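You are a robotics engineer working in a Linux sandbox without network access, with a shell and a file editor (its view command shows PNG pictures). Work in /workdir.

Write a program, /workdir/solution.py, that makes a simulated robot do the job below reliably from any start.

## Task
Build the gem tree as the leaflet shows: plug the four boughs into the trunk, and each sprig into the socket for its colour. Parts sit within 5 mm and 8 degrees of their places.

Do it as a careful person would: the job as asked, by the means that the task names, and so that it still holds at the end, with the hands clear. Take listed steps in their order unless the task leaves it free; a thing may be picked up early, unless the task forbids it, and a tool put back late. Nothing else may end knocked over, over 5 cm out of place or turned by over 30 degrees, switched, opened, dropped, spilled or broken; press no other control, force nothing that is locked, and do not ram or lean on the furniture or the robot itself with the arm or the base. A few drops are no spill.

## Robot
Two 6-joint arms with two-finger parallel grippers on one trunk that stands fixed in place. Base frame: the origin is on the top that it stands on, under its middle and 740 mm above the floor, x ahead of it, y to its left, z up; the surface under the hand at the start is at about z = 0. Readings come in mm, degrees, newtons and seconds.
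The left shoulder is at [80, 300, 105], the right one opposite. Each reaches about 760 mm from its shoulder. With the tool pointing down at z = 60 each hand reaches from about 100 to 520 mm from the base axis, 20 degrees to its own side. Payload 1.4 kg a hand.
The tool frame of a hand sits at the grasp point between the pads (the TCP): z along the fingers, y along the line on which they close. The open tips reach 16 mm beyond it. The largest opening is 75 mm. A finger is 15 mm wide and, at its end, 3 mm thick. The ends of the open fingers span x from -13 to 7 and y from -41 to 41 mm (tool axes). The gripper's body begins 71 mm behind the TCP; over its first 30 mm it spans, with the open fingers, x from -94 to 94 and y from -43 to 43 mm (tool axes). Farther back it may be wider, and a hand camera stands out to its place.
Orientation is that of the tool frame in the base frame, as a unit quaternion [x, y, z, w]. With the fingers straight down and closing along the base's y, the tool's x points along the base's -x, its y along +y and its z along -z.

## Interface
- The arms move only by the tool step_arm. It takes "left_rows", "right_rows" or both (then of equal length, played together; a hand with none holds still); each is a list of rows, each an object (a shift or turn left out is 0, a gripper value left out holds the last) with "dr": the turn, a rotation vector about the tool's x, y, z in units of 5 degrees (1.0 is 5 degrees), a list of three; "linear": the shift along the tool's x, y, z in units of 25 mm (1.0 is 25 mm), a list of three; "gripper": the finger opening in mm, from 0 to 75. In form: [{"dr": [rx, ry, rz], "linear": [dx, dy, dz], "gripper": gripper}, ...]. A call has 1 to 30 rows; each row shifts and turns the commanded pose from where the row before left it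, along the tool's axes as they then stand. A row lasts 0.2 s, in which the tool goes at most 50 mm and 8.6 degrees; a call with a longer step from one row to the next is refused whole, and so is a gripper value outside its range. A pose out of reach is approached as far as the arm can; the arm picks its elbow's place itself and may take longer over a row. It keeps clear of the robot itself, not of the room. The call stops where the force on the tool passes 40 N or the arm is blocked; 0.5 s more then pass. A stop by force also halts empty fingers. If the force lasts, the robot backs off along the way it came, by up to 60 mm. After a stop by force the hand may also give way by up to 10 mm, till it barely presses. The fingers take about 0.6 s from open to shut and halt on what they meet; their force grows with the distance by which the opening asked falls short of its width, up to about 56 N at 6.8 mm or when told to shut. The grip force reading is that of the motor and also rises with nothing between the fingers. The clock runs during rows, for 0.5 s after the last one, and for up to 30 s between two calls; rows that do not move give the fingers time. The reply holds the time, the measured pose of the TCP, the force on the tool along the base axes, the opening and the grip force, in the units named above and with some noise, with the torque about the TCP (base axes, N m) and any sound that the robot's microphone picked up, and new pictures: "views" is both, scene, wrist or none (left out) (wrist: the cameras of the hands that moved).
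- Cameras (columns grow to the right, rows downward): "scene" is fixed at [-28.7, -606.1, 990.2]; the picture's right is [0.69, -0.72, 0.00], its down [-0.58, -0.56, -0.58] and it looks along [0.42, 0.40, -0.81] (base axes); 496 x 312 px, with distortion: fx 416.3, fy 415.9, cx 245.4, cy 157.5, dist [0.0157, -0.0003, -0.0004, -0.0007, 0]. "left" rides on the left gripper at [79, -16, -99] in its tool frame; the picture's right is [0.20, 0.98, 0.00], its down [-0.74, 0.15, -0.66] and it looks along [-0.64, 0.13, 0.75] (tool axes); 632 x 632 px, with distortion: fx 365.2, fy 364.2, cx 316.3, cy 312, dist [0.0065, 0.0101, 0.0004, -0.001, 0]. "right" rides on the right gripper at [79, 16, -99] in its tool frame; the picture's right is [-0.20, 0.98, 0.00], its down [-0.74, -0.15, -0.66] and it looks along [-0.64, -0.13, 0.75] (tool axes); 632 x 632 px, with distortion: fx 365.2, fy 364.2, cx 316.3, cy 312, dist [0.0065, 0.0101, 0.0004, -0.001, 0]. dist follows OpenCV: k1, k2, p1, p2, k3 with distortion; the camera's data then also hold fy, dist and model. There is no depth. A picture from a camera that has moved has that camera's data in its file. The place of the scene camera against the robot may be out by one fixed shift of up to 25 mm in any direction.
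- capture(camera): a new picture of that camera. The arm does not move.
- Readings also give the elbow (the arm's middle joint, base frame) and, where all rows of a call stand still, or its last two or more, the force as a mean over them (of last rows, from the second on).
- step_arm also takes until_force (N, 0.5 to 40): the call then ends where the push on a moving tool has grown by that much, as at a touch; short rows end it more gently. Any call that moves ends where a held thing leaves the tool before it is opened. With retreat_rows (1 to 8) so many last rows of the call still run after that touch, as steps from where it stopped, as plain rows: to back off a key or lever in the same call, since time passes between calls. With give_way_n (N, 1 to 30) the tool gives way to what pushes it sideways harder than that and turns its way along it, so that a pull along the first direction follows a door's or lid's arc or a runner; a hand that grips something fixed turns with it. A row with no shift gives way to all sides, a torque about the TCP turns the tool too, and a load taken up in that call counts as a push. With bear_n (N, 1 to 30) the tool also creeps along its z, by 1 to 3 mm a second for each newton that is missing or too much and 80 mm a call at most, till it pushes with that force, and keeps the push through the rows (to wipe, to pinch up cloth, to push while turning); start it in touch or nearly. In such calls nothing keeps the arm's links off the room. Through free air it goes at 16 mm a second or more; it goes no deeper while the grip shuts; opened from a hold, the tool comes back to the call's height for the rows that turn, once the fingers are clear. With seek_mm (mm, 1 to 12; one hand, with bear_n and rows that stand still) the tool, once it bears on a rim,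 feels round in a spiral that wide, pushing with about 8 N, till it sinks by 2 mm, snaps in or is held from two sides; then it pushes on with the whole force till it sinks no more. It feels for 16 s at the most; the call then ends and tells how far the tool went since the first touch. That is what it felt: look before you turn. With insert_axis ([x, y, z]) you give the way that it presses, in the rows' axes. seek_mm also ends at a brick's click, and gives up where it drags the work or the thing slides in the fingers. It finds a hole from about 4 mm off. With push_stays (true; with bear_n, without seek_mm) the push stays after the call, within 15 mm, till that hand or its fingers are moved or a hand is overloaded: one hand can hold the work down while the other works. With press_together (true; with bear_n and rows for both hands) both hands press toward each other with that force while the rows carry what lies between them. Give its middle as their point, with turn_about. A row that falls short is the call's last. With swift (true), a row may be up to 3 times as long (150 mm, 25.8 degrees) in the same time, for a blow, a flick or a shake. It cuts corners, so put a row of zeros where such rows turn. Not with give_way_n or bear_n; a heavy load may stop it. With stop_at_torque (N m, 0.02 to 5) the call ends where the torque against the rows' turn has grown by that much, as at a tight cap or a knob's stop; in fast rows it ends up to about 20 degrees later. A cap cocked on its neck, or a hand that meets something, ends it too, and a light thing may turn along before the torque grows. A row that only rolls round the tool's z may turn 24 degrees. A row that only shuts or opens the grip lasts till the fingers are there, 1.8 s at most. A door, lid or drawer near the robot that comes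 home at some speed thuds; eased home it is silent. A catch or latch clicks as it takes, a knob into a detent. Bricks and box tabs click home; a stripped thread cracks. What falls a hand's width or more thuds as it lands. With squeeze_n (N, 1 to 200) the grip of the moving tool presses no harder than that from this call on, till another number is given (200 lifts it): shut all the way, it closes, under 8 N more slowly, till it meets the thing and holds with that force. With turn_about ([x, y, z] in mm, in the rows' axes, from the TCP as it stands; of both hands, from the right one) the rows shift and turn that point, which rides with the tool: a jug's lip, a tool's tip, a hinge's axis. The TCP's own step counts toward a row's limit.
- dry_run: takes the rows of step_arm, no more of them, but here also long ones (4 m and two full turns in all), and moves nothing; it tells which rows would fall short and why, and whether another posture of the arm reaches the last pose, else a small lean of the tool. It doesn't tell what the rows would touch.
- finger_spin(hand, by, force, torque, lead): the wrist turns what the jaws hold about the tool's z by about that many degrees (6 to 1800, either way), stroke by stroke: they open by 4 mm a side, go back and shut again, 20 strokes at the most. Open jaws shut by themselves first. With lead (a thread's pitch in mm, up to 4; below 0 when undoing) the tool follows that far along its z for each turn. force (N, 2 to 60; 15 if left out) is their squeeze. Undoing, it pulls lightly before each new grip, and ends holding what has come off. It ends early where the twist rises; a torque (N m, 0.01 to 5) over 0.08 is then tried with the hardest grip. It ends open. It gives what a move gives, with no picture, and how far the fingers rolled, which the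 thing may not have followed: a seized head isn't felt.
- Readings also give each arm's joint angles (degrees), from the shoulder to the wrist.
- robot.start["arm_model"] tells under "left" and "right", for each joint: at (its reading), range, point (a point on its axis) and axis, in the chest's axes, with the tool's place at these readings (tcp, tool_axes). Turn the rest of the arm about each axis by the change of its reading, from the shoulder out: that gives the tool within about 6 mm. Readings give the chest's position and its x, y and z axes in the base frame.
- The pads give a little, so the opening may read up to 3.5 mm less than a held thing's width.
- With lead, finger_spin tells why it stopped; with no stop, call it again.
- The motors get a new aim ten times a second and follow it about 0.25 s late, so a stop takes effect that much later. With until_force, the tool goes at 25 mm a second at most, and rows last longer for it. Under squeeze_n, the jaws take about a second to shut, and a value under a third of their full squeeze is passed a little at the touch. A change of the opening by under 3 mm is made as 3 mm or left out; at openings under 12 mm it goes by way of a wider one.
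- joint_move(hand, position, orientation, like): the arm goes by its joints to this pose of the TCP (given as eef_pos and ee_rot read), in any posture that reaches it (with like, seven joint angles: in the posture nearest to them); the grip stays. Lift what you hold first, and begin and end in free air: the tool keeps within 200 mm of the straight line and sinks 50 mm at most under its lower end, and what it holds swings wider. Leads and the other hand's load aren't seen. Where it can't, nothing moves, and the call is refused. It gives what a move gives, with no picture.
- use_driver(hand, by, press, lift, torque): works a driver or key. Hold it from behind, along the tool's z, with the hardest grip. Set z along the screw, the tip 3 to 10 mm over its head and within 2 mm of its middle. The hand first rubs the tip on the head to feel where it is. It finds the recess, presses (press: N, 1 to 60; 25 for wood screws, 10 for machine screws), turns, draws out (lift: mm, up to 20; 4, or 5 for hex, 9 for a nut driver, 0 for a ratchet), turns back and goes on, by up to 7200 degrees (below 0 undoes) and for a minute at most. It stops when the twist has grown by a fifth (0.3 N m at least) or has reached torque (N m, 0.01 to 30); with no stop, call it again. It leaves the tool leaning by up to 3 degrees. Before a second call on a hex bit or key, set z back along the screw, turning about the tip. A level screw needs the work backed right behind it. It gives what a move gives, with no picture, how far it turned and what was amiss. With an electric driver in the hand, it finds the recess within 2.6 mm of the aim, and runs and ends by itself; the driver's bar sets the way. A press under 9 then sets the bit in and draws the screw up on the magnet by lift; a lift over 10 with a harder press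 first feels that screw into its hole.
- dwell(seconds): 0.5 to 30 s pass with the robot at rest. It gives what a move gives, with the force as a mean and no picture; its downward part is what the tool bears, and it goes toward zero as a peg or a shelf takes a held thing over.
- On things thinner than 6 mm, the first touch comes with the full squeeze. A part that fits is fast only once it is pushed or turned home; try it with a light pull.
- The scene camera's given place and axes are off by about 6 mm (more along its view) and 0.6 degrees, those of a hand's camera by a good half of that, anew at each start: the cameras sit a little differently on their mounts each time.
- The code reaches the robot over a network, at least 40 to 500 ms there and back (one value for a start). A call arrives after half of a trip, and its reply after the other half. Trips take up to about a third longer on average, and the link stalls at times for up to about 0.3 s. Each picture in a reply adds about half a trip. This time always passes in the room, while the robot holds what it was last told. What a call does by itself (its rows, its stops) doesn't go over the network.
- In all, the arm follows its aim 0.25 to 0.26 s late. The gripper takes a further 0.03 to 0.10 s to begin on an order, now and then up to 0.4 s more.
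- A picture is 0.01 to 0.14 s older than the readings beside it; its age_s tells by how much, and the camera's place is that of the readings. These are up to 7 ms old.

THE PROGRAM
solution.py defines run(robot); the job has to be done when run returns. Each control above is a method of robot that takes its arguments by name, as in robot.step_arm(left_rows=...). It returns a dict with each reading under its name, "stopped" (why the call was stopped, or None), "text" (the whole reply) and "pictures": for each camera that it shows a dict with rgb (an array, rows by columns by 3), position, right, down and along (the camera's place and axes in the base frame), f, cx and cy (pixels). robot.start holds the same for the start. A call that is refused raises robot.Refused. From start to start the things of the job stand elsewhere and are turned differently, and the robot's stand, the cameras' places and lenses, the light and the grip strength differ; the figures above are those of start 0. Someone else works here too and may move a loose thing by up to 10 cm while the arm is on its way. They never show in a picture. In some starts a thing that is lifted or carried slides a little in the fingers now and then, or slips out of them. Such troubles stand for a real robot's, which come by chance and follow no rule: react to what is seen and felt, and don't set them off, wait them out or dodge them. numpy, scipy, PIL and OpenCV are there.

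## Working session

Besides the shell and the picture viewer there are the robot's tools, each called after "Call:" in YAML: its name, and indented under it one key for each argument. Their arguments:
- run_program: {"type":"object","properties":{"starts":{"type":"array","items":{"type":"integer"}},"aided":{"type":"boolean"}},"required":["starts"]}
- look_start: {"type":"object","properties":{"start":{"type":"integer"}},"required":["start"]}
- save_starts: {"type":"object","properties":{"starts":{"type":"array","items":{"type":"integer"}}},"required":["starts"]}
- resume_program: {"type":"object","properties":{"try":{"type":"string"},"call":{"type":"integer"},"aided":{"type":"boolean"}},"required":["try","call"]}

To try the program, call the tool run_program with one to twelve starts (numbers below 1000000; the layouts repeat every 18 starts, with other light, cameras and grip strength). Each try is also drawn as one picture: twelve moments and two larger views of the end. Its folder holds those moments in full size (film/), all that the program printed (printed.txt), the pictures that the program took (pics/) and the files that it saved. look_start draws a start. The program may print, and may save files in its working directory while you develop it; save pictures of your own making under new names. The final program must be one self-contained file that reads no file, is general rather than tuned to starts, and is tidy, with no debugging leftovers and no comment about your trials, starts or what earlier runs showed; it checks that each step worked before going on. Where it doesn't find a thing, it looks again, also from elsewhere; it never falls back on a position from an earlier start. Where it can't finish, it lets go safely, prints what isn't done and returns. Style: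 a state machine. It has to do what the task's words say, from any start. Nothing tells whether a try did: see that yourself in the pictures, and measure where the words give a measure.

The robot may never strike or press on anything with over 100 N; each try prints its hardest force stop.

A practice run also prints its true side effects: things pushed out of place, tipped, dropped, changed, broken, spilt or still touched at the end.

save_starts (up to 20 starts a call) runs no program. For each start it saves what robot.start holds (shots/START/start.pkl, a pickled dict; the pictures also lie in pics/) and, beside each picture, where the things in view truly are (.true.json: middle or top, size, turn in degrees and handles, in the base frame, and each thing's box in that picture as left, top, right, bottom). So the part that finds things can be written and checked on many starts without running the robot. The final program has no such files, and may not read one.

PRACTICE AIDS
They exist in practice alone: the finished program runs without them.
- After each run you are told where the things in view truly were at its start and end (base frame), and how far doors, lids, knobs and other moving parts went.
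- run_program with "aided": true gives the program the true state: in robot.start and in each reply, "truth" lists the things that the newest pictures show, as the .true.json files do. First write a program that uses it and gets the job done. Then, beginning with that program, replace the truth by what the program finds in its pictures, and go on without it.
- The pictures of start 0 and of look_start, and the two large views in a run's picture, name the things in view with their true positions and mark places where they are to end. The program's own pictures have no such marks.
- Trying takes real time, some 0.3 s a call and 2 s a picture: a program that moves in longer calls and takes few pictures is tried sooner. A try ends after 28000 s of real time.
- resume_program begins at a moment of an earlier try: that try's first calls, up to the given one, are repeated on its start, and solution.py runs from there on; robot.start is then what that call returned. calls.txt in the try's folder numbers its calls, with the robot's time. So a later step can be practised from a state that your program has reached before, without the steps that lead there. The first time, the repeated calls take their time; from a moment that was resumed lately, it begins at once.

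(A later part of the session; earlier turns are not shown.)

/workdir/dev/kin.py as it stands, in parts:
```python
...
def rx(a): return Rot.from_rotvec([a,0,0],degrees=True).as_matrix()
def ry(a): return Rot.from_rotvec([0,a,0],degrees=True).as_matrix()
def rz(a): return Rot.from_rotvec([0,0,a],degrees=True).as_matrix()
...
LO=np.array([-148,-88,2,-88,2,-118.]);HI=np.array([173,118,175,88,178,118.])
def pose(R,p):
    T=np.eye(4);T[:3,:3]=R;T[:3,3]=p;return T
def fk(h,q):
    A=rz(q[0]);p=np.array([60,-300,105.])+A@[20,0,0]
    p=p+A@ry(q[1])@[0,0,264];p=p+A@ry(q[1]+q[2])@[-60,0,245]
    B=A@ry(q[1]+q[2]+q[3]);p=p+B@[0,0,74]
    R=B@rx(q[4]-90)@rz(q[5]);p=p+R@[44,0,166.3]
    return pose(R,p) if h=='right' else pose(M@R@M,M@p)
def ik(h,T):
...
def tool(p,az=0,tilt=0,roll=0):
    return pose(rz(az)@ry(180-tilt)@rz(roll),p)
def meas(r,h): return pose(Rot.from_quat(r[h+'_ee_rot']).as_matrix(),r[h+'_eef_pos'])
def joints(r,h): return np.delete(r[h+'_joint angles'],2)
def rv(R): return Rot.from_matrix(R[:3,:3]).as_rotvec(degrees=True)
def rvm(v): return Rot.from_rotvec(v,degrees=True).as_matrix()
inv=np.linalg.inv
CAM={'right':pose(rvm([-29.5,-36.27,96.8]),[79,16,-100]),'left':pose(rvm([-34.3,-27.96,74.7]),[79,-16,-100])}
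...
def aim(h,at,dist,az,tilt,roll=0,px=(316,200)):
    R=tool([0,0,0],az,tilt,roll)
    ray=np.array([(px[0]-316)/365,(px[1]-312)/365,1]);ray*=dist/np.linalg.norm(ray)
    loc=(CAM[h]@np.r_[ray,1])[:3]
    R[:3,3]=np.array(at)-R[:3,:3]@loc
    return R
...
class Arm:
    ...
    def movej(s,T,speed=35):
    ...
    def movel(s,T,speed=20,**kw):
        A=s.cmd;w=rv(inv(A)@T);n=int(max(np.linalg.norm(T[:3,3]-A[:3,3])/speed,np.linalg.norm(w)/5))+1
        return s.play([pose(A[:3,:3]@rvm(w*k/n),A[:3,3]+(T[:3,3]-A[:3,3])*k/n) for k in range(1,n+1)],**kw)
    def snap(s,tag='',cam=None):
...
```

View /workdir/v/b.png

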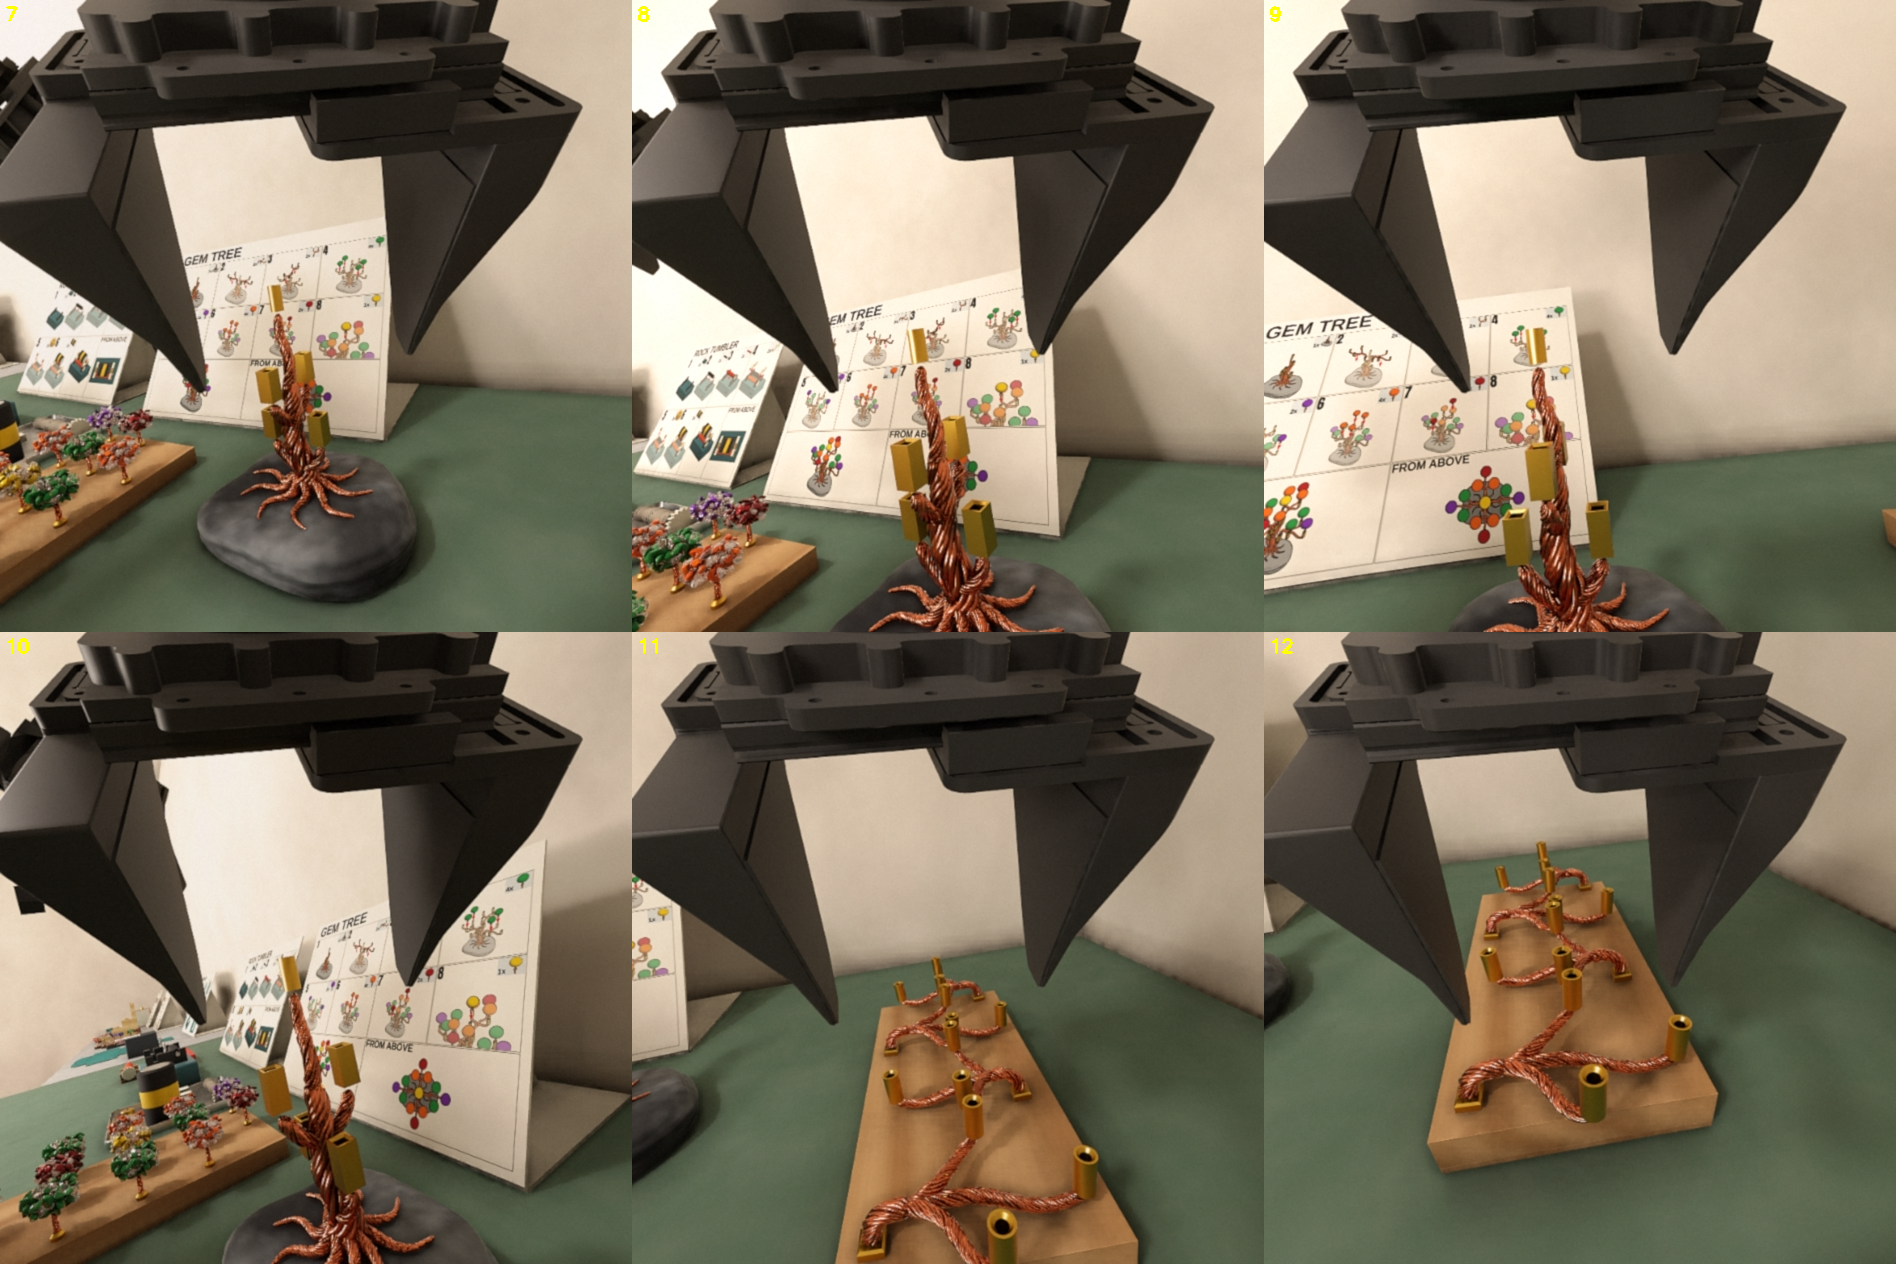

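View /workdir/v/a.png

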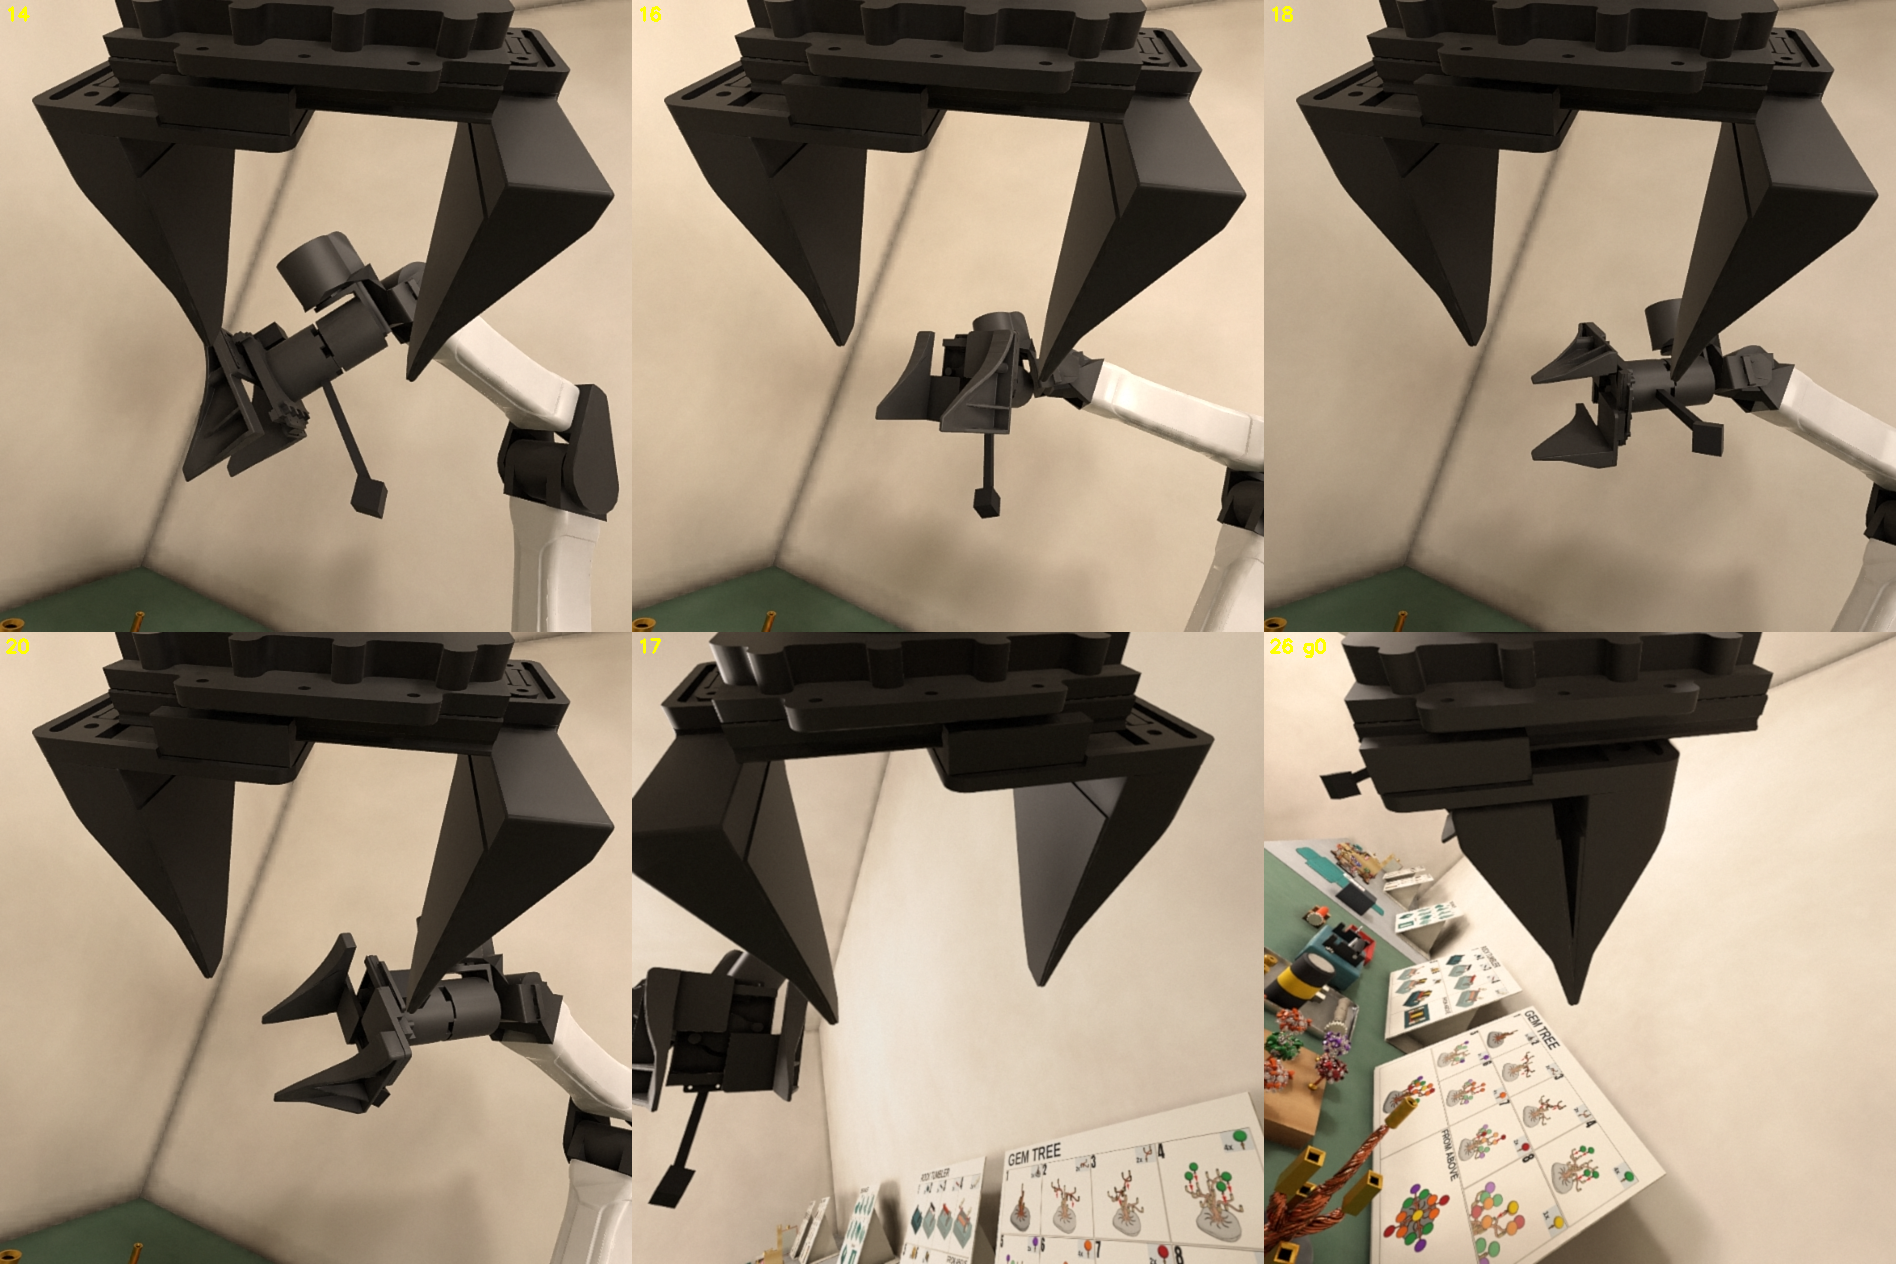

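```bash
cd /workdir; cat >> dev/kin.py <<'E'
def body(h,q):
    T=fk(h,q);s=1 if h=='right' else -1
    P=[(x,y*k,z,r) for k in(1,-1) for x,y,z,r in((-3,40,8,10),(-12,42,-15,18),(-25,45,-45,28),(-65,45,-60,25),(-5,50,-60,20))]
    P+=[(-44,0,-90,55),(-44,0,-140,35),(-44,0,-180,35),(-100,0,-166,38),(79,16*s,-104,22),(45,10*s,-118,10),(10,5*s,-132,10)]
    P=np.array(P,float);P[:,:3]=P[:,:3]@T[:3,:3].T+T[:3,3]
    return P
def clear12(h,q):
    P=body(h,q);c,r=P[:,:3],P[:,3]
    def box(lo,hi): return np.linalg.norm(np.maximum(np.maximum(lo-c,c-hi),0),axis=1)
    d=[box(np.array([365,-25,0]),np.array([435,45,150])),box(np.array([392,0,0]),np.array([410,20,200])),box(np.array([325,-85,0]),np.array([475,100,50])),
       box(np.array([130,160,0]),np.array([450,360,70])),box(np.array([200,-360,0]),np.array([540,-220,75])),c[:,2],
       np.maximum((490-c[:,0])*.85+c[:,2]*.5,c[:,2]-290),box(np.array([200,380,0]),np.array([460,900,110])),
       np.hypot(c[:,0]-60,c[:,1]-300)-70+np.maximum(c[:,2]-200,0),np.hypot(c[:,0]-60,c[:,1]+300)-70+np.maximum(c[:,2]-200,0),np.hypot(c[:,0]+20,c[:,1])-90]
    return (np.min(d,0)-r).min()
def tour(h,cands,q0,clear,hub,m=22):
    ok=lambda a,b:all(clear(h,a+(b-a)*t)>m for t in np.linspace(0,1,20)[1:])
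    out=[];Q=list(cands);q=q0
    while Q:
        i=np.argmin([np.abs(x-q).max() for x in Q]);n=Q.pop(i)
        if ok(q,n): out.append((n,1))
        elif ok(q,hub) and ok(hub,n): out+=[(hub,0),(n,1)]
        else: continue
        q=n
    assert ok(q,hub)
    return out+[(hub,0)]
E
cat > dev/gen3.py <<'E'
from kin import *
rng=np.random.default_rng(1);plan={}
for h,s in(('right',1),('left',-1)):
    C=[]
    def add(n,at,d,az,t,roll,px=(316,200)):
        k=0
        for _ in range(20000):
            T=aim(h,at,rng.uniform(*d),rng.uniform(*az),rng.uniform(*t),rng.uniform(*roll),(rng.uniform(250,380),rng.uniform(130,280)));q=ik(h,T)
            if q is None or (q<LO+5).any() or (q>HI-5).any() or clear12(h,q)<25: continue
            C.append(q);k+=1
            if k==n:break
        print(h,at,k)
    add(14,[400,10,120],(170,260),(-120,120),(15,60),(-25,25))
    add(8,[400,10,120],(170,260),(-120,120),(10,50),(-110,110))
    add(6,[400,10,110],(110,170),(-120,120),(10,45),(-110,110))
    if h=='right':
        for at in([247,-283,45],[328,-289,45],[410,-290,45],[492,-296,45]):
            add(3,at,(130,200),(-70,70),(0,45),(-20,20));add(4,at,(130,200),(-70,70),(0,40),(-115,115))
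    else:
        for at in([230,256,45],[350,260,45]):
            add(3,at,(130,220),(-70,70),(15,55),(-20,20));add(3,at,(130,220),(-70,70),(0,40),(-115,115))
    hub=ik(h,tool([330,-295*s,330],0,55))
    plan[h]=tour(h,C,hub,clear12,hub);print(len(plan[h]))
pickle.dump(plan,open('/workdir/dev/plan3.pkl','wb'))
E
cat > dev/e3.py <<'E'
def run(robot):
    plan=pickle.load(open('/workdir/dev/plan3.pkl','rb'))
    R=Arm(robot,'right');L=Arm(robot,'left')
    R.movel(tool([380,-295,200],0,25));L.movel(tool([380,295,200],0,25))
    R.movel(tool([330,-295,330],0,55));L.movel(tool([330,295,330],0,55))
    for A in(R,L):
        for q,shot in plan[A.h]:
            A.movej(fk(A.h,q))
            if shot:A.snap()
E
cd dev; python3 gen3.py; cd ..; cat dev/kin.py dev/e3.py > solution.py
```

```text
right [400, 10, 120] 14
right [400, 10, 120] 8
right [400, 10, 110] 0
right [247, -283, 45] 3
right [247, -283, 45] 4
right [328, -289, 45] 3
right [328, -289, 45] 4
right [410, -290, 45] 3
right [410, -290, 45] 4
right [492, -296, 45] 3
right [492, -296, 45] 4
52
left [400, 10, 120] 14
left [400, 10, 120] 8
left [400, 10, 110] 0
left [230, 256, 45] 3
left [230, 256, 45] 3
left [350, 260, 45] 3
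left [350, 260, 45] 3
38
```

Call:
run_program:
  starts: [12]

```text
start 12: the program ran to its end; ended at 269 s after 178 calls; force stops 0; side effects: none; picture: runs/005_start12/film.png
truly, at the start (base frame, mm): copper trunk on its stone middle [401.0, 10.0, 100.0], turned -91.0 degrees; long copper bough middle [247.0, -283.0, 36.0], turned -93.0 degrees; long copper bough middle [410.0, -290.0, 36.0], turned -93.0 degrees; short copper bough middle [328.0, -289.0, 37.0], turned 87.0 degrees; short copper bough middle [492.0, -296.0, 37.0], turned 87.0 degrees; yellow citrine sprig middle [291.0, 259.0, 36.0], turned -87.0 degrees; purple amethyst sprig middle [169.0, 252.0, 36.0], turned -87.0 degrees; green aventurine sprig middle [352.0, 263.0, 36.0], turned -87.0 degrees; green aventurine sprig middle [234.0, 196.0, 36.0], turned -87.0 degrees; purple amethyst sprig middle [409.0, 327.0, 36.0], turned -87.0 degrees; green aventurine sprig middle [227.0, 316.0, 36.0], turned -87.0 degrees; green aventurine sprig middle [295.0, 200.0, 36.0], turned -87.0 degrees; red garnet sprig middle [413.0, 267.0, 36.0], turned -87.0 degrees; orange carnelian sprig middle [173.0, 192.0, 36.0], turned -87.0 degrees; orange carnelian sprig middle [348.0, 323.0, 36.0], turned -87.0 degrees; red garnet sprig middle [230.0, 256.0, 36.0], turned -87.0 degrees
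truly, at the end (base frame, mm): copper trunk on its stone middle [401.0, 10.0, 100.0], turned -91.0 degrees; long copper bough middle [247.0, -283.0, 36.0], turned -93.0 degrees; long copper bough middle [410.0, -290.0, 36.0], turned -93.0 degrees; short copper bough middle [328.0, -289.0, 37.0], turned 87.0 degrees; short copper bough middle [492.0, -296.0, 37.0], turned 87.0 degrees; yellow citrine sprig middle [291.0, 259.0, 36.0], turned -87.0 degrees; purple amethyst sprig middle [169.0, 252.0, 36.0], turned -87.0 degrees; green aventurine sprig middle [352.0, 263.0, 36.0], turned -87.0 degrees; green aventurine sprig middle [234.0, 196.0, 36.0], turned -87.0 degrees; purple amethyst sprig middle [409.0, 327.0, 36.0], turned -87.0 degrees; green aventurine sprig middle [227.0, 316.0, 36.0], turned -87.0 degrees; green aventurine sprig middle [295.0, 200.0, 36.0], turned -87.0 degrees; red garnet sprig middle [413.0, 267.0, 36.0], turned -87.0 degrees; orange carnelian sprig middle [173.0, 192.0, 36.0], turned -87.0 degrees; orange carnelian sprig middle [348.0, 323.0, 36.0], turned -87.0 degrees; red garnet sprig middle [230.0, 256.0, 36.0], turned -87.0 degrees
2.01  1.29 -3.67] [ 0.94  0.17 -0.25] q [42.9 -3.3 96.6 52.4 95.7 36.3] F [-1.4  1.4 -0.8]
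shot 65  left 211.1 err [-1.31  2.03 -4.14] [ 0.87  0.23 -0.1 ] q [ 46.7  -0.4  87.5  63.1 102.   45.5] F [-0.3  1.4 -0.6]
shot 66  left 213.3 err [-5.87  0.66 -6.88] [ 0.76  0.23 -0.36] q [ 57.8   1.7  99.5  47.8 120.4  56.7] F [-0.1 -0.5 -0.5]
shot 67  left 215.6 err [-2.17 -1.46 -1.92] [-0.28  0.85  0.01] q [ 44.5  -8.7 108.3  37.4 110.5  42.5] F [ 1.  -0.8  0.8]
shot 68  left 221.9 err [-4.02 -1.53 -7.46] [ 0.09 -0.3  -0.07] q [30.5 -6.5 99.8 46.8 83.7 67.9] F [0.4 0.2 0. ]
shot 69  left 224.7 err [ 1.88 -4.38 -1.57] [0.54 1.09 0.21] q [ 13.1 -19.4 121.7  49.9  97.7  67.9] F [ 0.8 -0.5 -0.1]
shot 70  left 227.4 err [-0.99 -1.94 -1.35] [-0.13  0.1   0.22] q [ -3.8 -20.5 122.   73.9  94.2  65.4] F [ 0.7 -1.2  0. ]
shot 71  left 229.8 err [ 0.49  1.07 -1.23] [ 0.3   0.96 -0.28] q [ 16.7   0.  103.4  74.8 105.4  71.7] F [-1.   0.7 -1.1]
shot 72  left 232.1 err [ 0.87  1.34 -0.53] [ 0.15  0.97 -0.21] q [ 19.9   0.4 100.1  76.1 117.2  72. ] F [-0.1  1.3 -1.8]
shot 73  left 234.3 err [-3.63  1.3  -2.49] [-0.28  0.11 -0.45] q [ 22.6 -22.3 118.5  76.2 109.1  67.5] F [0.4 0.1 0.3]
shot 74  left 236.4 err [-1.42  0.7  -2.54] [-0.14  1.33  0.2 ] q [ 37.4 -26.6 122.2  76.2 116.6  77.3] F [1.1 0.  1. ]
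shot 75  left 238.8 err [ 0.18 -2.33 -4.26] [0.82 1.04 0.12] q [ 31.7 -26.4 123.3  79.9 119.3  92.7] F [-0.9 -0.5 -0.1]
shot 76  left 242.3 err [ 2.72  4.   -0.75] [ 0.24  0.96 -0.33] q [ 54.1 -20.3 121.4  79.1 123.6  63. ] F [-0.3  0.5 -0.6]
shot 77  left 245.3 err [-2.21  5.5  -2.11] [-0.2   1.37  0.33] q [ 68.7  10.8  95.3  62.  144.8  80.7] F [-0.7  1.8  0.1]
shot 78  left 248.1 err [-2.54  1.15 -5.32] [ 0.76 -0.06 -0.56] q [ 59.8  18.3  66.8  74.7 119.5  66.1] F [-0.8  1.  -0.9]
shot 79  left 250.3 err [-1.42  1.15 -5.25] [ 0.67 -0.35 -0.35] q [ 49.5  21.8  60.6  82.7 112.3  52.2] F [-1.   1.6 -1.3]
shot 80  left 252.9 err [ 0.2  -1.7   0.79] [-0.03  0.86 -0.08] q [41.9 13.8 72.5 68.  90.8 26.1] F [ 0.6 -0.4  0.5]
shot 81  left 255.4 err [-0.4  -2.13 -2.85] [ 0.98 -0.16 -0.32] q [41.3 16.4 59.2 82.5 96.   4.8] F [-1.6  0.3 -1. ]
shot 82  left 259.0 err [ 2.4  -3.86 -6.33] [-0.19 -0.33  1.02] q [19.6 16.8 72.8 70.  53.1 29.2] F [-0.4 -0.6  0.9]
shot 83  left 262.5 err [-2.14 -2.6   2.91] [-0.24  0.81 -0.14] q [33.   9.8 72.5 78.2 85.5 82.1] F [0.7 0.  0. ]
shot 84  left 264.9 err [-0.82 -0.65 -1.34] [-0.92  0.5  -0.1 ] q [ 39.2   5.   77.6  74.8  89.9 111.3] F [0.7 0.  0.4]
```

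```bash
cd /workdir; cat > dev/sfm.py <<'E'
from kin import *
import cv2,glob,sys
from scipy.optimize import least_squares
from scipy.sparse import lil_matrix
def campose(p): 
    R=np.array([p['right'],p['down'],p['along']]).T;U,_,V=np.linalg.svd(R);return pose(U@V,p['position'])
def Kof(p): return np.array([[p['f'],0,p['cx']],[0,p['fy'],p['cy']],[0,0,1]])
def load(d): return [pickle.load(open(f,'rb')) for f in sorted(glob.glob(d+'/shot*.pkl'))]
def gripmask(S):
    g=np.array([cv2.cvtColor(s['pic']['rgb'],cv2.COLOR_RGB2GRAY) for s in S]).astype(float)
    m=(np.percentile(g,60,axis=0)<75).astype(np.uint8);m[:200]=0
    return 255*(1-cv2.dilate(m,np.ones((13,13))))
if __name__=='__main__':
    d=sys.argv[1];S=load(d);n=len(S)
    masks={h:gripmask([s for s in S if s['hand']==h]) for h in set(s['hand'] for s in S)}
    sift=cv2.SIFT_create(2500,contrastThreshold=.012);F=[]
    for s in S:
        p=s['pic'];k,de=sift.detectAndCompute(cv2.cvtColor(p['rgb'],cv2.COLOR_RGB2GRAY),masks[s['hand']])
        de=np.sqrt(de/de.sum(1,keepdims=True))
        x=cv2.undistortPoints(np.array([a.pt for a in k])[:,None]-.25,Kof(p),np.array(p['dist']))[:,0]
        F.append((x,de))
    C=[campose(s['pic']) for s in S]
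    par={}
    def find(a):
        while par.setdefault(a,a)!=a: par[a]=par[par[a]];a=par[a]
        return a
    for i in range(n):
        for j in range(i):
            if C[i][:3,2]@C[j][:3,2]<.55: continue
            D=F[i][1]@F[j][1].T;o=np.argpartition(-D,1,axis=1)[:,:2];b=np.take_along_axis(D,o,1);dd=np.sqrt(np.maximum(2-2*b,0))
            a=np.where((dd[:,0]<.78*dd[:,1])&(D.argmax(0)[o[:,0]]==np.arange(len(D))))[0];b=o[a,0]
            if len(a)<12: continue
            u=np.c_[F[i][0][a],np.ones(len(a))]@C[i][:3,:3].T;v=np.c_[F[j][0][b],np.ones(len(a))]@C[j][:3,:3].T
            t=C[j][:3,3]-C[i][:3,3];nn=np.cross(u,t);nn/=np.linalg.norm(nn,axis=1,keepdims=True)
            g=np.abs((nn*v).sum(1))<.15;a,b=a[g],b[g]
            if len(a)<12: continue
            E,m=cv2.findEssentialMat(F[i][0][a],F[j][0][b],np.eye(3),cv2.RANSAC,.999,.8/365)
            if m is None or m.sum()<12: continue
            for x,y in zip(a[m[:,0]>0],b[m[:,0]>0]): par[find((i,x))]=find((j,y))
    tr={}
    for a in list(par): tr.setdefault(find(a),[]).append(a)
    tr=[t for t in tr.values() if len(t)>=3 and len({a[0] for a in t})==len(t)]
    obs=np.array([(k,i,*F[i][0][x]) for k,t in enumerate(tr) for i,x in t])
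    pickle.dump((obs,C),open(d+'/tracks.pkl','wb'));print(len(tr),len(obs),np.bincount(obs[:,1].astype(int)))
E
cat > dev/ba.py <<'E'
from sfm import *
def skew(v):
    z=np.zeros(len(v));return np.stack([z,-v[:,2],v[:,1],v[:,2],z,-v[:,0],-v[:,1],v[:,0],z],1).reshape(-1,3,3)
def tri(obs,C):
    k=obs[:,0].astype(int);i=obs[:,1].astype(int);C=np.array(C)
    u=np.einsum('nij,nj->ni',C[i,:3,:3],np.c_[obs[:,2:],np.ones(len(k))]);u/=np.linalg.norm(u,axis=1,keepdims=True)
    A=np.eye(3)-u[:,:,None]*u[:,None];b=np.einsum('nij,nj->ni',A,C[i,:3,3]);AA=np.zeros((k.max()+1,3,3))+1e-6*np.eye(3);bb=np.zeros((k.max()+1,3))
    np.add.at(AA,k,A);np.add.at(bb,k,b);return np.linalg.solve(AA,bb[...,None])[...,0]
def ba(obs,C0,sp=8,sr=3):
    import scipy.sparse as sp_
    C=np.array(C0);C0=np.array(C0);n=len(C);k=obs[:,0].astype(int);i=obs[:,1].astype(int);X=tri(obs,C);m=len(X)
    for it,c in enumerate([20]*4+[8]*4+[3]*4+[1.2]*5+[.7]*12):
        if it in(4,8): X=tri(obs,C)
        R=C[i,:3,:3];P=np.einsum('nji,nj->ni',R,X[k]-C[i,:3,3]);z=np.maximum(P[:,2],20)
        r=(P[:,:2]/z[:,None]-obs[:,2:])*365;e=np.linalg.norm(r,axis=1);w=1/(1+(e/c)**2)*(P[:,2]>40)*(P[:,2]<2000)/(c*.6)**2
        Jp=np.zeros((len(k),2,3));Jp[:,0,0]=Jp[:,1,1]=365/z;Jp[:,:,2]=-365*P[:,:2]/z[:,None]**2
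        JX=Jp@R.transpose(0,2,1);JC=np.concatenate([-Jp,Jp@skew(P)],2)
        V=np.zeros((m,3,3))+1e-4*np.eye(3);np.add.at(V,k,w[:,None,None]*JX.transpose(0,2,1)@JX);gx=np.zeros((m,3));np.add.at(gx,k,w[:,None]*np.einsum('nij,ni->nj',JX,r))
        U=np.zeros((n,6,6));np.add.at(U,i,w[:,None,None]*JC.transpose(0,2,1)@JC);gc=np.zeros((n,6));np.add.at(gc,i,w[:,None]*np.einsum('nij,ni->nj',JC,r))
        pw=np.r_[[1/sp**2]*3,[1/np.radians(sr)**2]*3];U+=np.diag(pw)
        for a in range(n):
            D=inv(C0[a])@C[a];gc[a]+=pw*np.r_[D[:3,3],np.radians(rv(D))]
        Wb=w[:,None,None]*JC.transpose(0,2,1)@JX
        W=sp_.coo_matrix((Wb.ravel(),(np.broadcast_to((i[:,None]*6+np.arange(6))[:,:,None],Wb.shape).ravel(),np.broadcast_to((k[:,None]*3+np.arange(3))[:,None],Wb.shape).ravel())),shape=(6*n,3*m)).tocsr()
        Vi=sp_.bsr_matrix((np.linalg.inv(V),np.arange(m),np.arange(m+1))).tocsr()
        from scipy.linalg import block_diag
        H=block_diag(*U)-(W@Vi@W.T).toarray();dc=-np.linalg.solve(H,gc.ravel()-W@(Vi@gx.ravel()));dx=-Vi@(gx.ravel()+W.T@dc)
        X=X+dx.reshape(-1,3)
        for a,dd in enumerate(dc.reshape(-1,6)): C[a]=C[a]@pose(Rot.from_rotvec(dd[3:]).as_matrix(),dd[:3])
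    print('median',np.median(e),'inl',(e<1.5).mean())
    return C,X,e
if __name__=='__main__':
    d=sys.argv[1];obs,C0=pickle.load(open(d+'/tracks.pkl','rb'));C,X,e=ba(obs,C0);S=load(d)
    cnt=np.bincount(obs[e<1,1].astype(int),minlength=len(C))
    pickle.dump((C,X,e,cnt),open(d+'/ba.pkl','wb'))
    for a,s in enumerate(S):
        h=s['hand'];D=inv(C0[a]@inv(CAM[h]))@C[a]@inv(CAM[h])
        if a%2==0:print(a+1,h[0],cnt[a],D[:3,3].round(1),rv(D).round(1),joints(s,h).round())
E
cd dev; time python3 sfm.py ../runs/005_start12; time python3 ba.py ../runs/005_start12
```

```text
2894 15552 [ 59  55  68 126 107  64  53  16 188 467 493 519 528 459 518 387 324 336 252  38  43  54  40  45  67  51  51  54  57  58  76  86 106 107  32 390 284 331 322 192 254 211
   0   0  24  16 316 399 427 333 221 171  98  45  66  42  63  31  53  22 125 189 124 283 319 228 278 242 269  21 248 347 218 243 153 182 238 282 301 231 245 148 215 128]
median 0.2874269724465536 inl 0.8679269547325102
1 r 41 [ 1.8  9.7 -0.9] [-0.4  0.2  1.1] [ -1.  -7. 106.  63.  88. -16.]
3 r 56 [-3.1  8.7 -2.4] [-0.7  0.3  1.5] [ -4.   0. 103.  57.  74. -39.]
5 r 78 [-8.9  9.4 -2. ] [-0.9 -0.1  1.2] [ -1.   7.  96.  63.  75. -61.]
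7 r 34 [-2.7  6.5 -4.4] [-1.3  0.   1.3] [  8.  30.  67.  83.  90. -51.]
9 r 156 [-3.6  1.7  2.9] [-2.3  0.5  0.5] [  42.    1.   92.   60.   89. -103.]
11 r 435 [-1.8  1.7  1.2] [-0.2  1.1  1. ] [ 24.   5.  91.  52.  51. -53.]
13 r 468 [0.8 2.8 0.9] [0.2 1.  1. ] [ 19.  10.  80.  60.  55. -26.]
15 r 462 [ 2.7 -0.5  1.8] [0.3 1.8 0.6] [ 31.  -1.  91.  51.  73. -28.]
17 r 286 [ 3.5 -5.7  2.3] [ 0.9  2.1 -0. ] [ 43.  -3. 105.  40.  87. -12.]
19 r 216 [ 0.1 -1.1  2.7] [0.5 1.3 0.7] [ 24. -12. 121.  30.  59. -17.]
21 r 18 [ 9.5 17.1 -5.6] [ 7.6 -0.3  4.7] [-4. 23. 76. 63. 86.  2.]
23 r 27 [ 4.8  5.  -6.3] [0.2 1.9 1.4] [  3.  35.  58.  77.  88. -13.]
25 r 34 [  7.4  15.  -10. ] [5.1 2.7 3.4] [-5. 27. 69. 82. 88. 10.]
27 r 24 [-1.  -7.9 -9.2] [-2.5  9.4  1.2] [-5. 17. 86. 75. 91. 37.]
29 r 34 [-4.2 -4.7 27.8] [-9.3  2.1 -1.3] [ -7. -19. 120.  74.  94.  40.]
31 r 25 [ -1.5 -12.7   0.8] [-6.6  2.2 -1.5] [  8. -14. 116.  76. 100.  27.]
33 r 57 [-3.5 -1.6 19.4] [-1.5 -2.5 -0.4] [ -4. -13. 116.  73.  84.  15.]
35 r 17 [  2.1  -8.3 -18.8] [-3.   4.6 -0.3] [12.  9. 94. 74. 97. 17.]
37 r 234 [ 0.2 -8.8  1. ] [2.  1.  0.6] [43. 22. 62. 80. 94. 31.]
39 r 280 [ 1.9 -9.1  6.3] [ 2.4  1.5 -1.2] [ 62.  22.  64.  75. 126.  28.]
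41 r 208 [ -1.6 -11.4   9.6] [ 2.9  0.3 -1.9] [ 72.  23.  71.  76. 141.  55.]
43 r 0 [-0.  0. -0.] [-0.  0.  0.] [ 19. -20. 121.  77. 119.  81.]
45 r 11 [-8.3 -4.6 -7.8] [ 5.  12.5  1.3] [ -8.  -6. 110.  71.  93.  74.]
47 r 257 [ 2.3 -1.  -0.6] [-0.1 -0.4  1.6] [ 9. 24. 72. 76. 41. 21.]
49 r 387 [-5.8  3.1  0.8] [-0.3  0.6  1.4] [ 20.  24.  59.  80.  48. -78.]
51 l 182 [7.1 0.8 0.2] [-0.2  1.2 -1.1] [34. -3. 90. 60. 81.  3.]
53 l 75 [ 6.9 -7.5 -2.3] [ 0.7  1.8 -1.3] [ 32.  20.  67.  70.  68. -31.]
55 l 40 [-4.9 -4.7  0.7] [ 1.2 -0.1 -1.1] [ -1.   4. 102.  67.  73. -63.]
57 l 48 [  6.6 -11.4   0.7] [ 1.7  1.1 -1. ] [ 39.  -2.  90.  56.  81. -70.]
59 l 43 [-0.3 -7.1 -0.1] [ 2.   0.9 -2.1] [ 13.  -4. 109.  44.  42. -66.]
61 l 101 [12.1 -6.5  4.9] [-0.3  1.3  0.4] [ 74.   7.  98.  54. 134. -40.]
63 l 104 [-0.2 -3.9  3.5] [ 0.9  0.3 -1. ] [ 15. -22. 123.  47.  91.   2.]
65 l 267 [2.8 5.8 2.3] [-0.7  0.1 -0.5] [ 47.  -0.  88.  63. 102.  46.]
67 l 233 [3.7 2.9 1.9] [ 0.   0.3 -0. ] [ 44.  -9. 108.  37. 110.  42.]
69 l 225 [ 0.6 -5.3  1.7] [ 0.3  0.5 -1.1] [ 13. -19. 122.  50.  98.  68.]
71 l 210 [-2.6 -5.1 -1.7] [ 0.3 -0.3 -1.5] [ 17.   0. 103.  75. 105.  72.]
73 l 179 [-4.3 -5.1  3. ] [ 0.2 -0.5 -1.4] [ 23. -22. 118.  76. 109.  68.]
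75 l 115 [-3.9 -7.3  3.4] [ 0.7 -0.8 -1.1] [ 32. -26. 123.  80. 119.  93.]
77 l 213 [-2.9  6.9  7.5] [ 0.2 -1.6  0.1] [ 69.  11.  95.  62. 145.  81.]
79 l 261 [3.1 4.5 1.4] [-0.7 -0.6 -0.4] [ 50.  22.  61.  83. 112.  52.]
81 l 194 [ 7.8 -1.8  0.4] [-0.3  0.8 -0.6] [41. 16. 59. 82. 96.  5.]
83 l 178 [-3.4  3.6  1.9] [-0.7 -0.8 -1.2] [33. 10. 72. 78. 86. 82.]
real	0m31.616s
user	0m58.090s
sys	0m0.897s

real	0m1.824s
user	0m1.932s
sys	0m0.088s
```

```bash
cd /workdir/dev; cat > armfit.py <<'E'
from sfm import *
d=sys.argv[1];S=load(d);C,X,e,cnt=pickle.load(open(d+'/ba.pkl','rb'))
def grav(q):
    # gravity torque (N m) about joints, right arm, rough masses
    def pts(q):
        A=rz(q[0]);p0=A@[20,0,0];p1=p0+A@ry(q[1])@[0,0,264];p2=p1+A@ry(q[1]+q[2])@[-60,0,245];B=A@ry(q[1]+q[2]+q[3]);p3=p2+B@[0,0,74];R=B@rx(q[4]-90)@rz(q[5])
        return np.array([(p0+p1)/2,(p1+p2)/2,p3+B@[-40,0,0],p3+R@[0,0,15],p3+R@[0,0,70]])
    m=np.array([1.2,1.0,.46,.35,.6]);V=lambda q:(pts(q)[:,2]*m).sum()*9.81e-3
    return np.array([-(V(q+.5*np.eye(6)[j])-V(q-.5*np.eye(6)[j]))/np.radians(1) for j in range(6)])
for h in('right','left'):
    I=[a for a,s in enumerate(S) if s['hand']==h and cnt[a]>=100]
    Q=np.array([ik(h,meas(S[a],h)) for a in I]);Q=np.array([joints(S[a],h) for a in I]);G=np.array([grav(q) for q in Q])
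    dq=np.array([np.sign(joints(S[a],h)-joints(S[a-1],h)) for a in I])
    ce=np.array([ik(h,S[a]['cmd'])-joints(S[a],h) for a in I])
    for mode in('none','off','off+grav','off+grav+dir','off+grav+dir+sin'):
        def model(x,k):
            q=Q[k].copy()
            if 'off' in mode:q+=x[:6]
            if 'grav' in mode:q+=x[6:12]*G[k]
            if 'dir' in mode:q+=x[12:18]*dq[k]
            if 'sin' in mode:q+=x[31:37]*(Q[k]-Q.mean(0))/57
            T=fk(h,q)@CAM[h]@pose(rvm(x[21:24]),x[18:21]);T=pose(rvm(x[27:30]),x[24:27])@T;T[:3,3]=(T[:3,3]-[400,0,100])*(1+x[30]/100)+[400,0,100];return T
        def res(x):
            r=[]
            for k,a in enumerate(I):
                D=inv(model(x,k)@inv(CAM[h]))@C[a]@inv(CAM[h]);r+=[*D[:3,3],*(rv(D)*3)]
            return np.r_[r,x[:18]*.2,x[18:21]*.3,x[21:24]*.6,x[24:31]*.05,x[31:]*.2]
        o=least_squares(res,np.zeros(37),loss='soft_l1');r=o.fun[:6*len(I)].reshape(-1,6)/[1,1,1,3,3,3]
        x=o.x;print(h,len(I),mode,'rms',np.sqrt((r**2).mean(0)),'\n   off',x[:6],'grav',x[6:12],'dir',x[12:18],'\n   cam',x[18:24],'world',x[24:31],x[31:])
E
python3 armfit.py ../runs/005_start12
```

```text
right 22 none rms [2.22 1.48 2.28 0.64 0.39 0.34] 
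   off [0. 0. 0. 0. 0. 0.] grav [0. 0. 0. 0. 0. 0.] dir [0. 0. 0. 0. 0. 0.] 
   cam [-3.76 -2.99  1.09 -0.52  0.39 -0.1 ] world [-8.23 -7.23 10.44 -2.14  1.07 -1.13 -4.25] [0. 0. 0. 0. 0. 0.]
right 22 off rms [0.69 0.65 0.53 0.07 0.09 0.11] 
   off [-1.62  0.32  0.5   2.28 -0.85 -1.16] grav [ 0. -0. -0.  0.  0. -0.] dir [-0.  0. -0. -0. -0.  0.] 
   cam [-1.82  1.3  -0.03 -0.08 -0.42  0.73] world [ 4.04  4.77 -4.57 -0.62 -1.92  0.19 -2.86] [0. 0. 0. 0. 0. 0.]
right 22 off+grav rms [0.67 0.65 0.51 0.07 0.08 0.11] 
   off [-1.79  0.32  0.35  2.26 -0.86 -1.17] grav [0.   0.03 0.04 0.2  0.67 0.  ] dir [ 0.  0.  0.  0. -0. -0.] 
   cam [-1.83  0.72  0.58 -0.09 -0.42  0.73] world [ 4.36  5.51 -3.59 -0.35 -2.26  0.36 -2.86] [0. 0. 0. 0. 0. 0.]
right 22 off+grav+dir rms [0.25 0.22 0.24 0.04 0.06 0.05] 
   off [-1.81  0.58  0.22  2.22 -0.87 -1.07] grav [ 0.    0.05  0.06  0.23  1.09 -0.  ] dir [-0.16 -0.05 -0.02 -0.01 -0.02 -0.02] 
   cam [-1.71  0.51  0.14 -0.08 -0.41  0.66] world [ 4.43  5.36 -2.52 -0.15 -2.51  0.47 -3.05] [0. 0. 0. 0. 0. 0.]
right 22 off+grav+dir+sin rms [0.24 0.23 0.25 0.03 0.06 0.04] 
   off [-1.77  0.55  0.2   1.87 -0.76 -1.06] grav [ 0.    0.06  0.09  0.43 -0.7   0.  ] dir [-0.16 -0.05 -0.01 -0.01 -0.01 -0.02] 
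   cam [-1.71  0.34  0.24 -0.08 -0.4   0.66] world [ 4.32  5.18 -1.34 -0.11 -2.55  0.45 -3.1 ] [-0.02 -0.1  -0.01  0.22 -0.73 -0.  ]
left 25 none rms [1.22 1.41 1.69 0.41 0.53 0.42] 
   off [0. 0. 0. 0. 0. 0.] grav [0. 0. 0. 0. 0. 0.] dir [0. 0. 0. 0. 0. 0.] 
   cam [-7.24 -3.47 -3.57  0.6   1.24 -1.47] world [-2.92 17.55  0.29  1.07 -0.62 -0.66 -4.07] [0. 0. 0. 0. 0. 0.]
left 25 off rms [0.71 0.65 0.51 0.14 0.15 0.17] 
   off [-0.8   0.52  0.45  1.8  -0.28  2.95] grav [-0.  0. -0.  0. -0. -0.] dir [ 0. -0. -0. -0. -0.  0.] 
   cam [-1.14 -1.4  -3.19  0.19 -0.69 -0.01] world [ 5.5  11.57 -4.46  0.15 -2.38 -1.82 -2.9 ] [0. 0. 0. 0. 0. 0.]
left 25 off+grav rms [0.68 0.63 0.43 0.1  0.09 0.17] 
   off [-0.87  0.5  -0.41  1.86 -0.19  2.99] grav [-0.    0.04  0.17  0.13  1.25 -0.  ] dir [ 0.  0.  0. -0. -0. -0.] 
   cam [-1.21 -2.69 -2.01  0.07 -0.7   0.02] world [ 5.58 10.92 -2.35 -0.13 -2.64 -1.94 -2.88] [0. 0. 0. 0. 0. 0.]
left 25 off+grav+dir rms [0.55 0.28 0.3  0.06 0.09 0.09] 
   off [-0.86  0.52 -0.52  1.99 -0.15  2.88] grav [0.   0.04 0.15 0.18 1.11 0.  ] dir [-0.16 -0.04 -0.02 -0.04 -0.03 -0.03] 
   cam [-1.09 -2.28 -2.25  0.05 -0.66 -0.01] world [ 5.48 10.21 -3.5  -0.17 -2.55 -1.92 -2.72] [0. 0. 0. 0. 0. 0.]
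left 25 off+grav+dir+sin rms [0.55 0.28 0.29 0.06 0.08 0.09] 
   off [-0.87  0.7  -0.7   1.72 -0.2   2.85] grav [ 0.   -0.    0.22  0.28  0.64 -0.  ] dir [-0.16 -0.04 -0.02 -0.05 -0.03 -0.04] 
   cam [-1.1  -2.36 -2.18  0.05 -0.67 -0.01] world [ 5.42 10.02 -2.56 -0.17 -2.54 -1.9  -2.72] [ 0.04  0.3  -0.05  0.23 -0.18  0.04]
```

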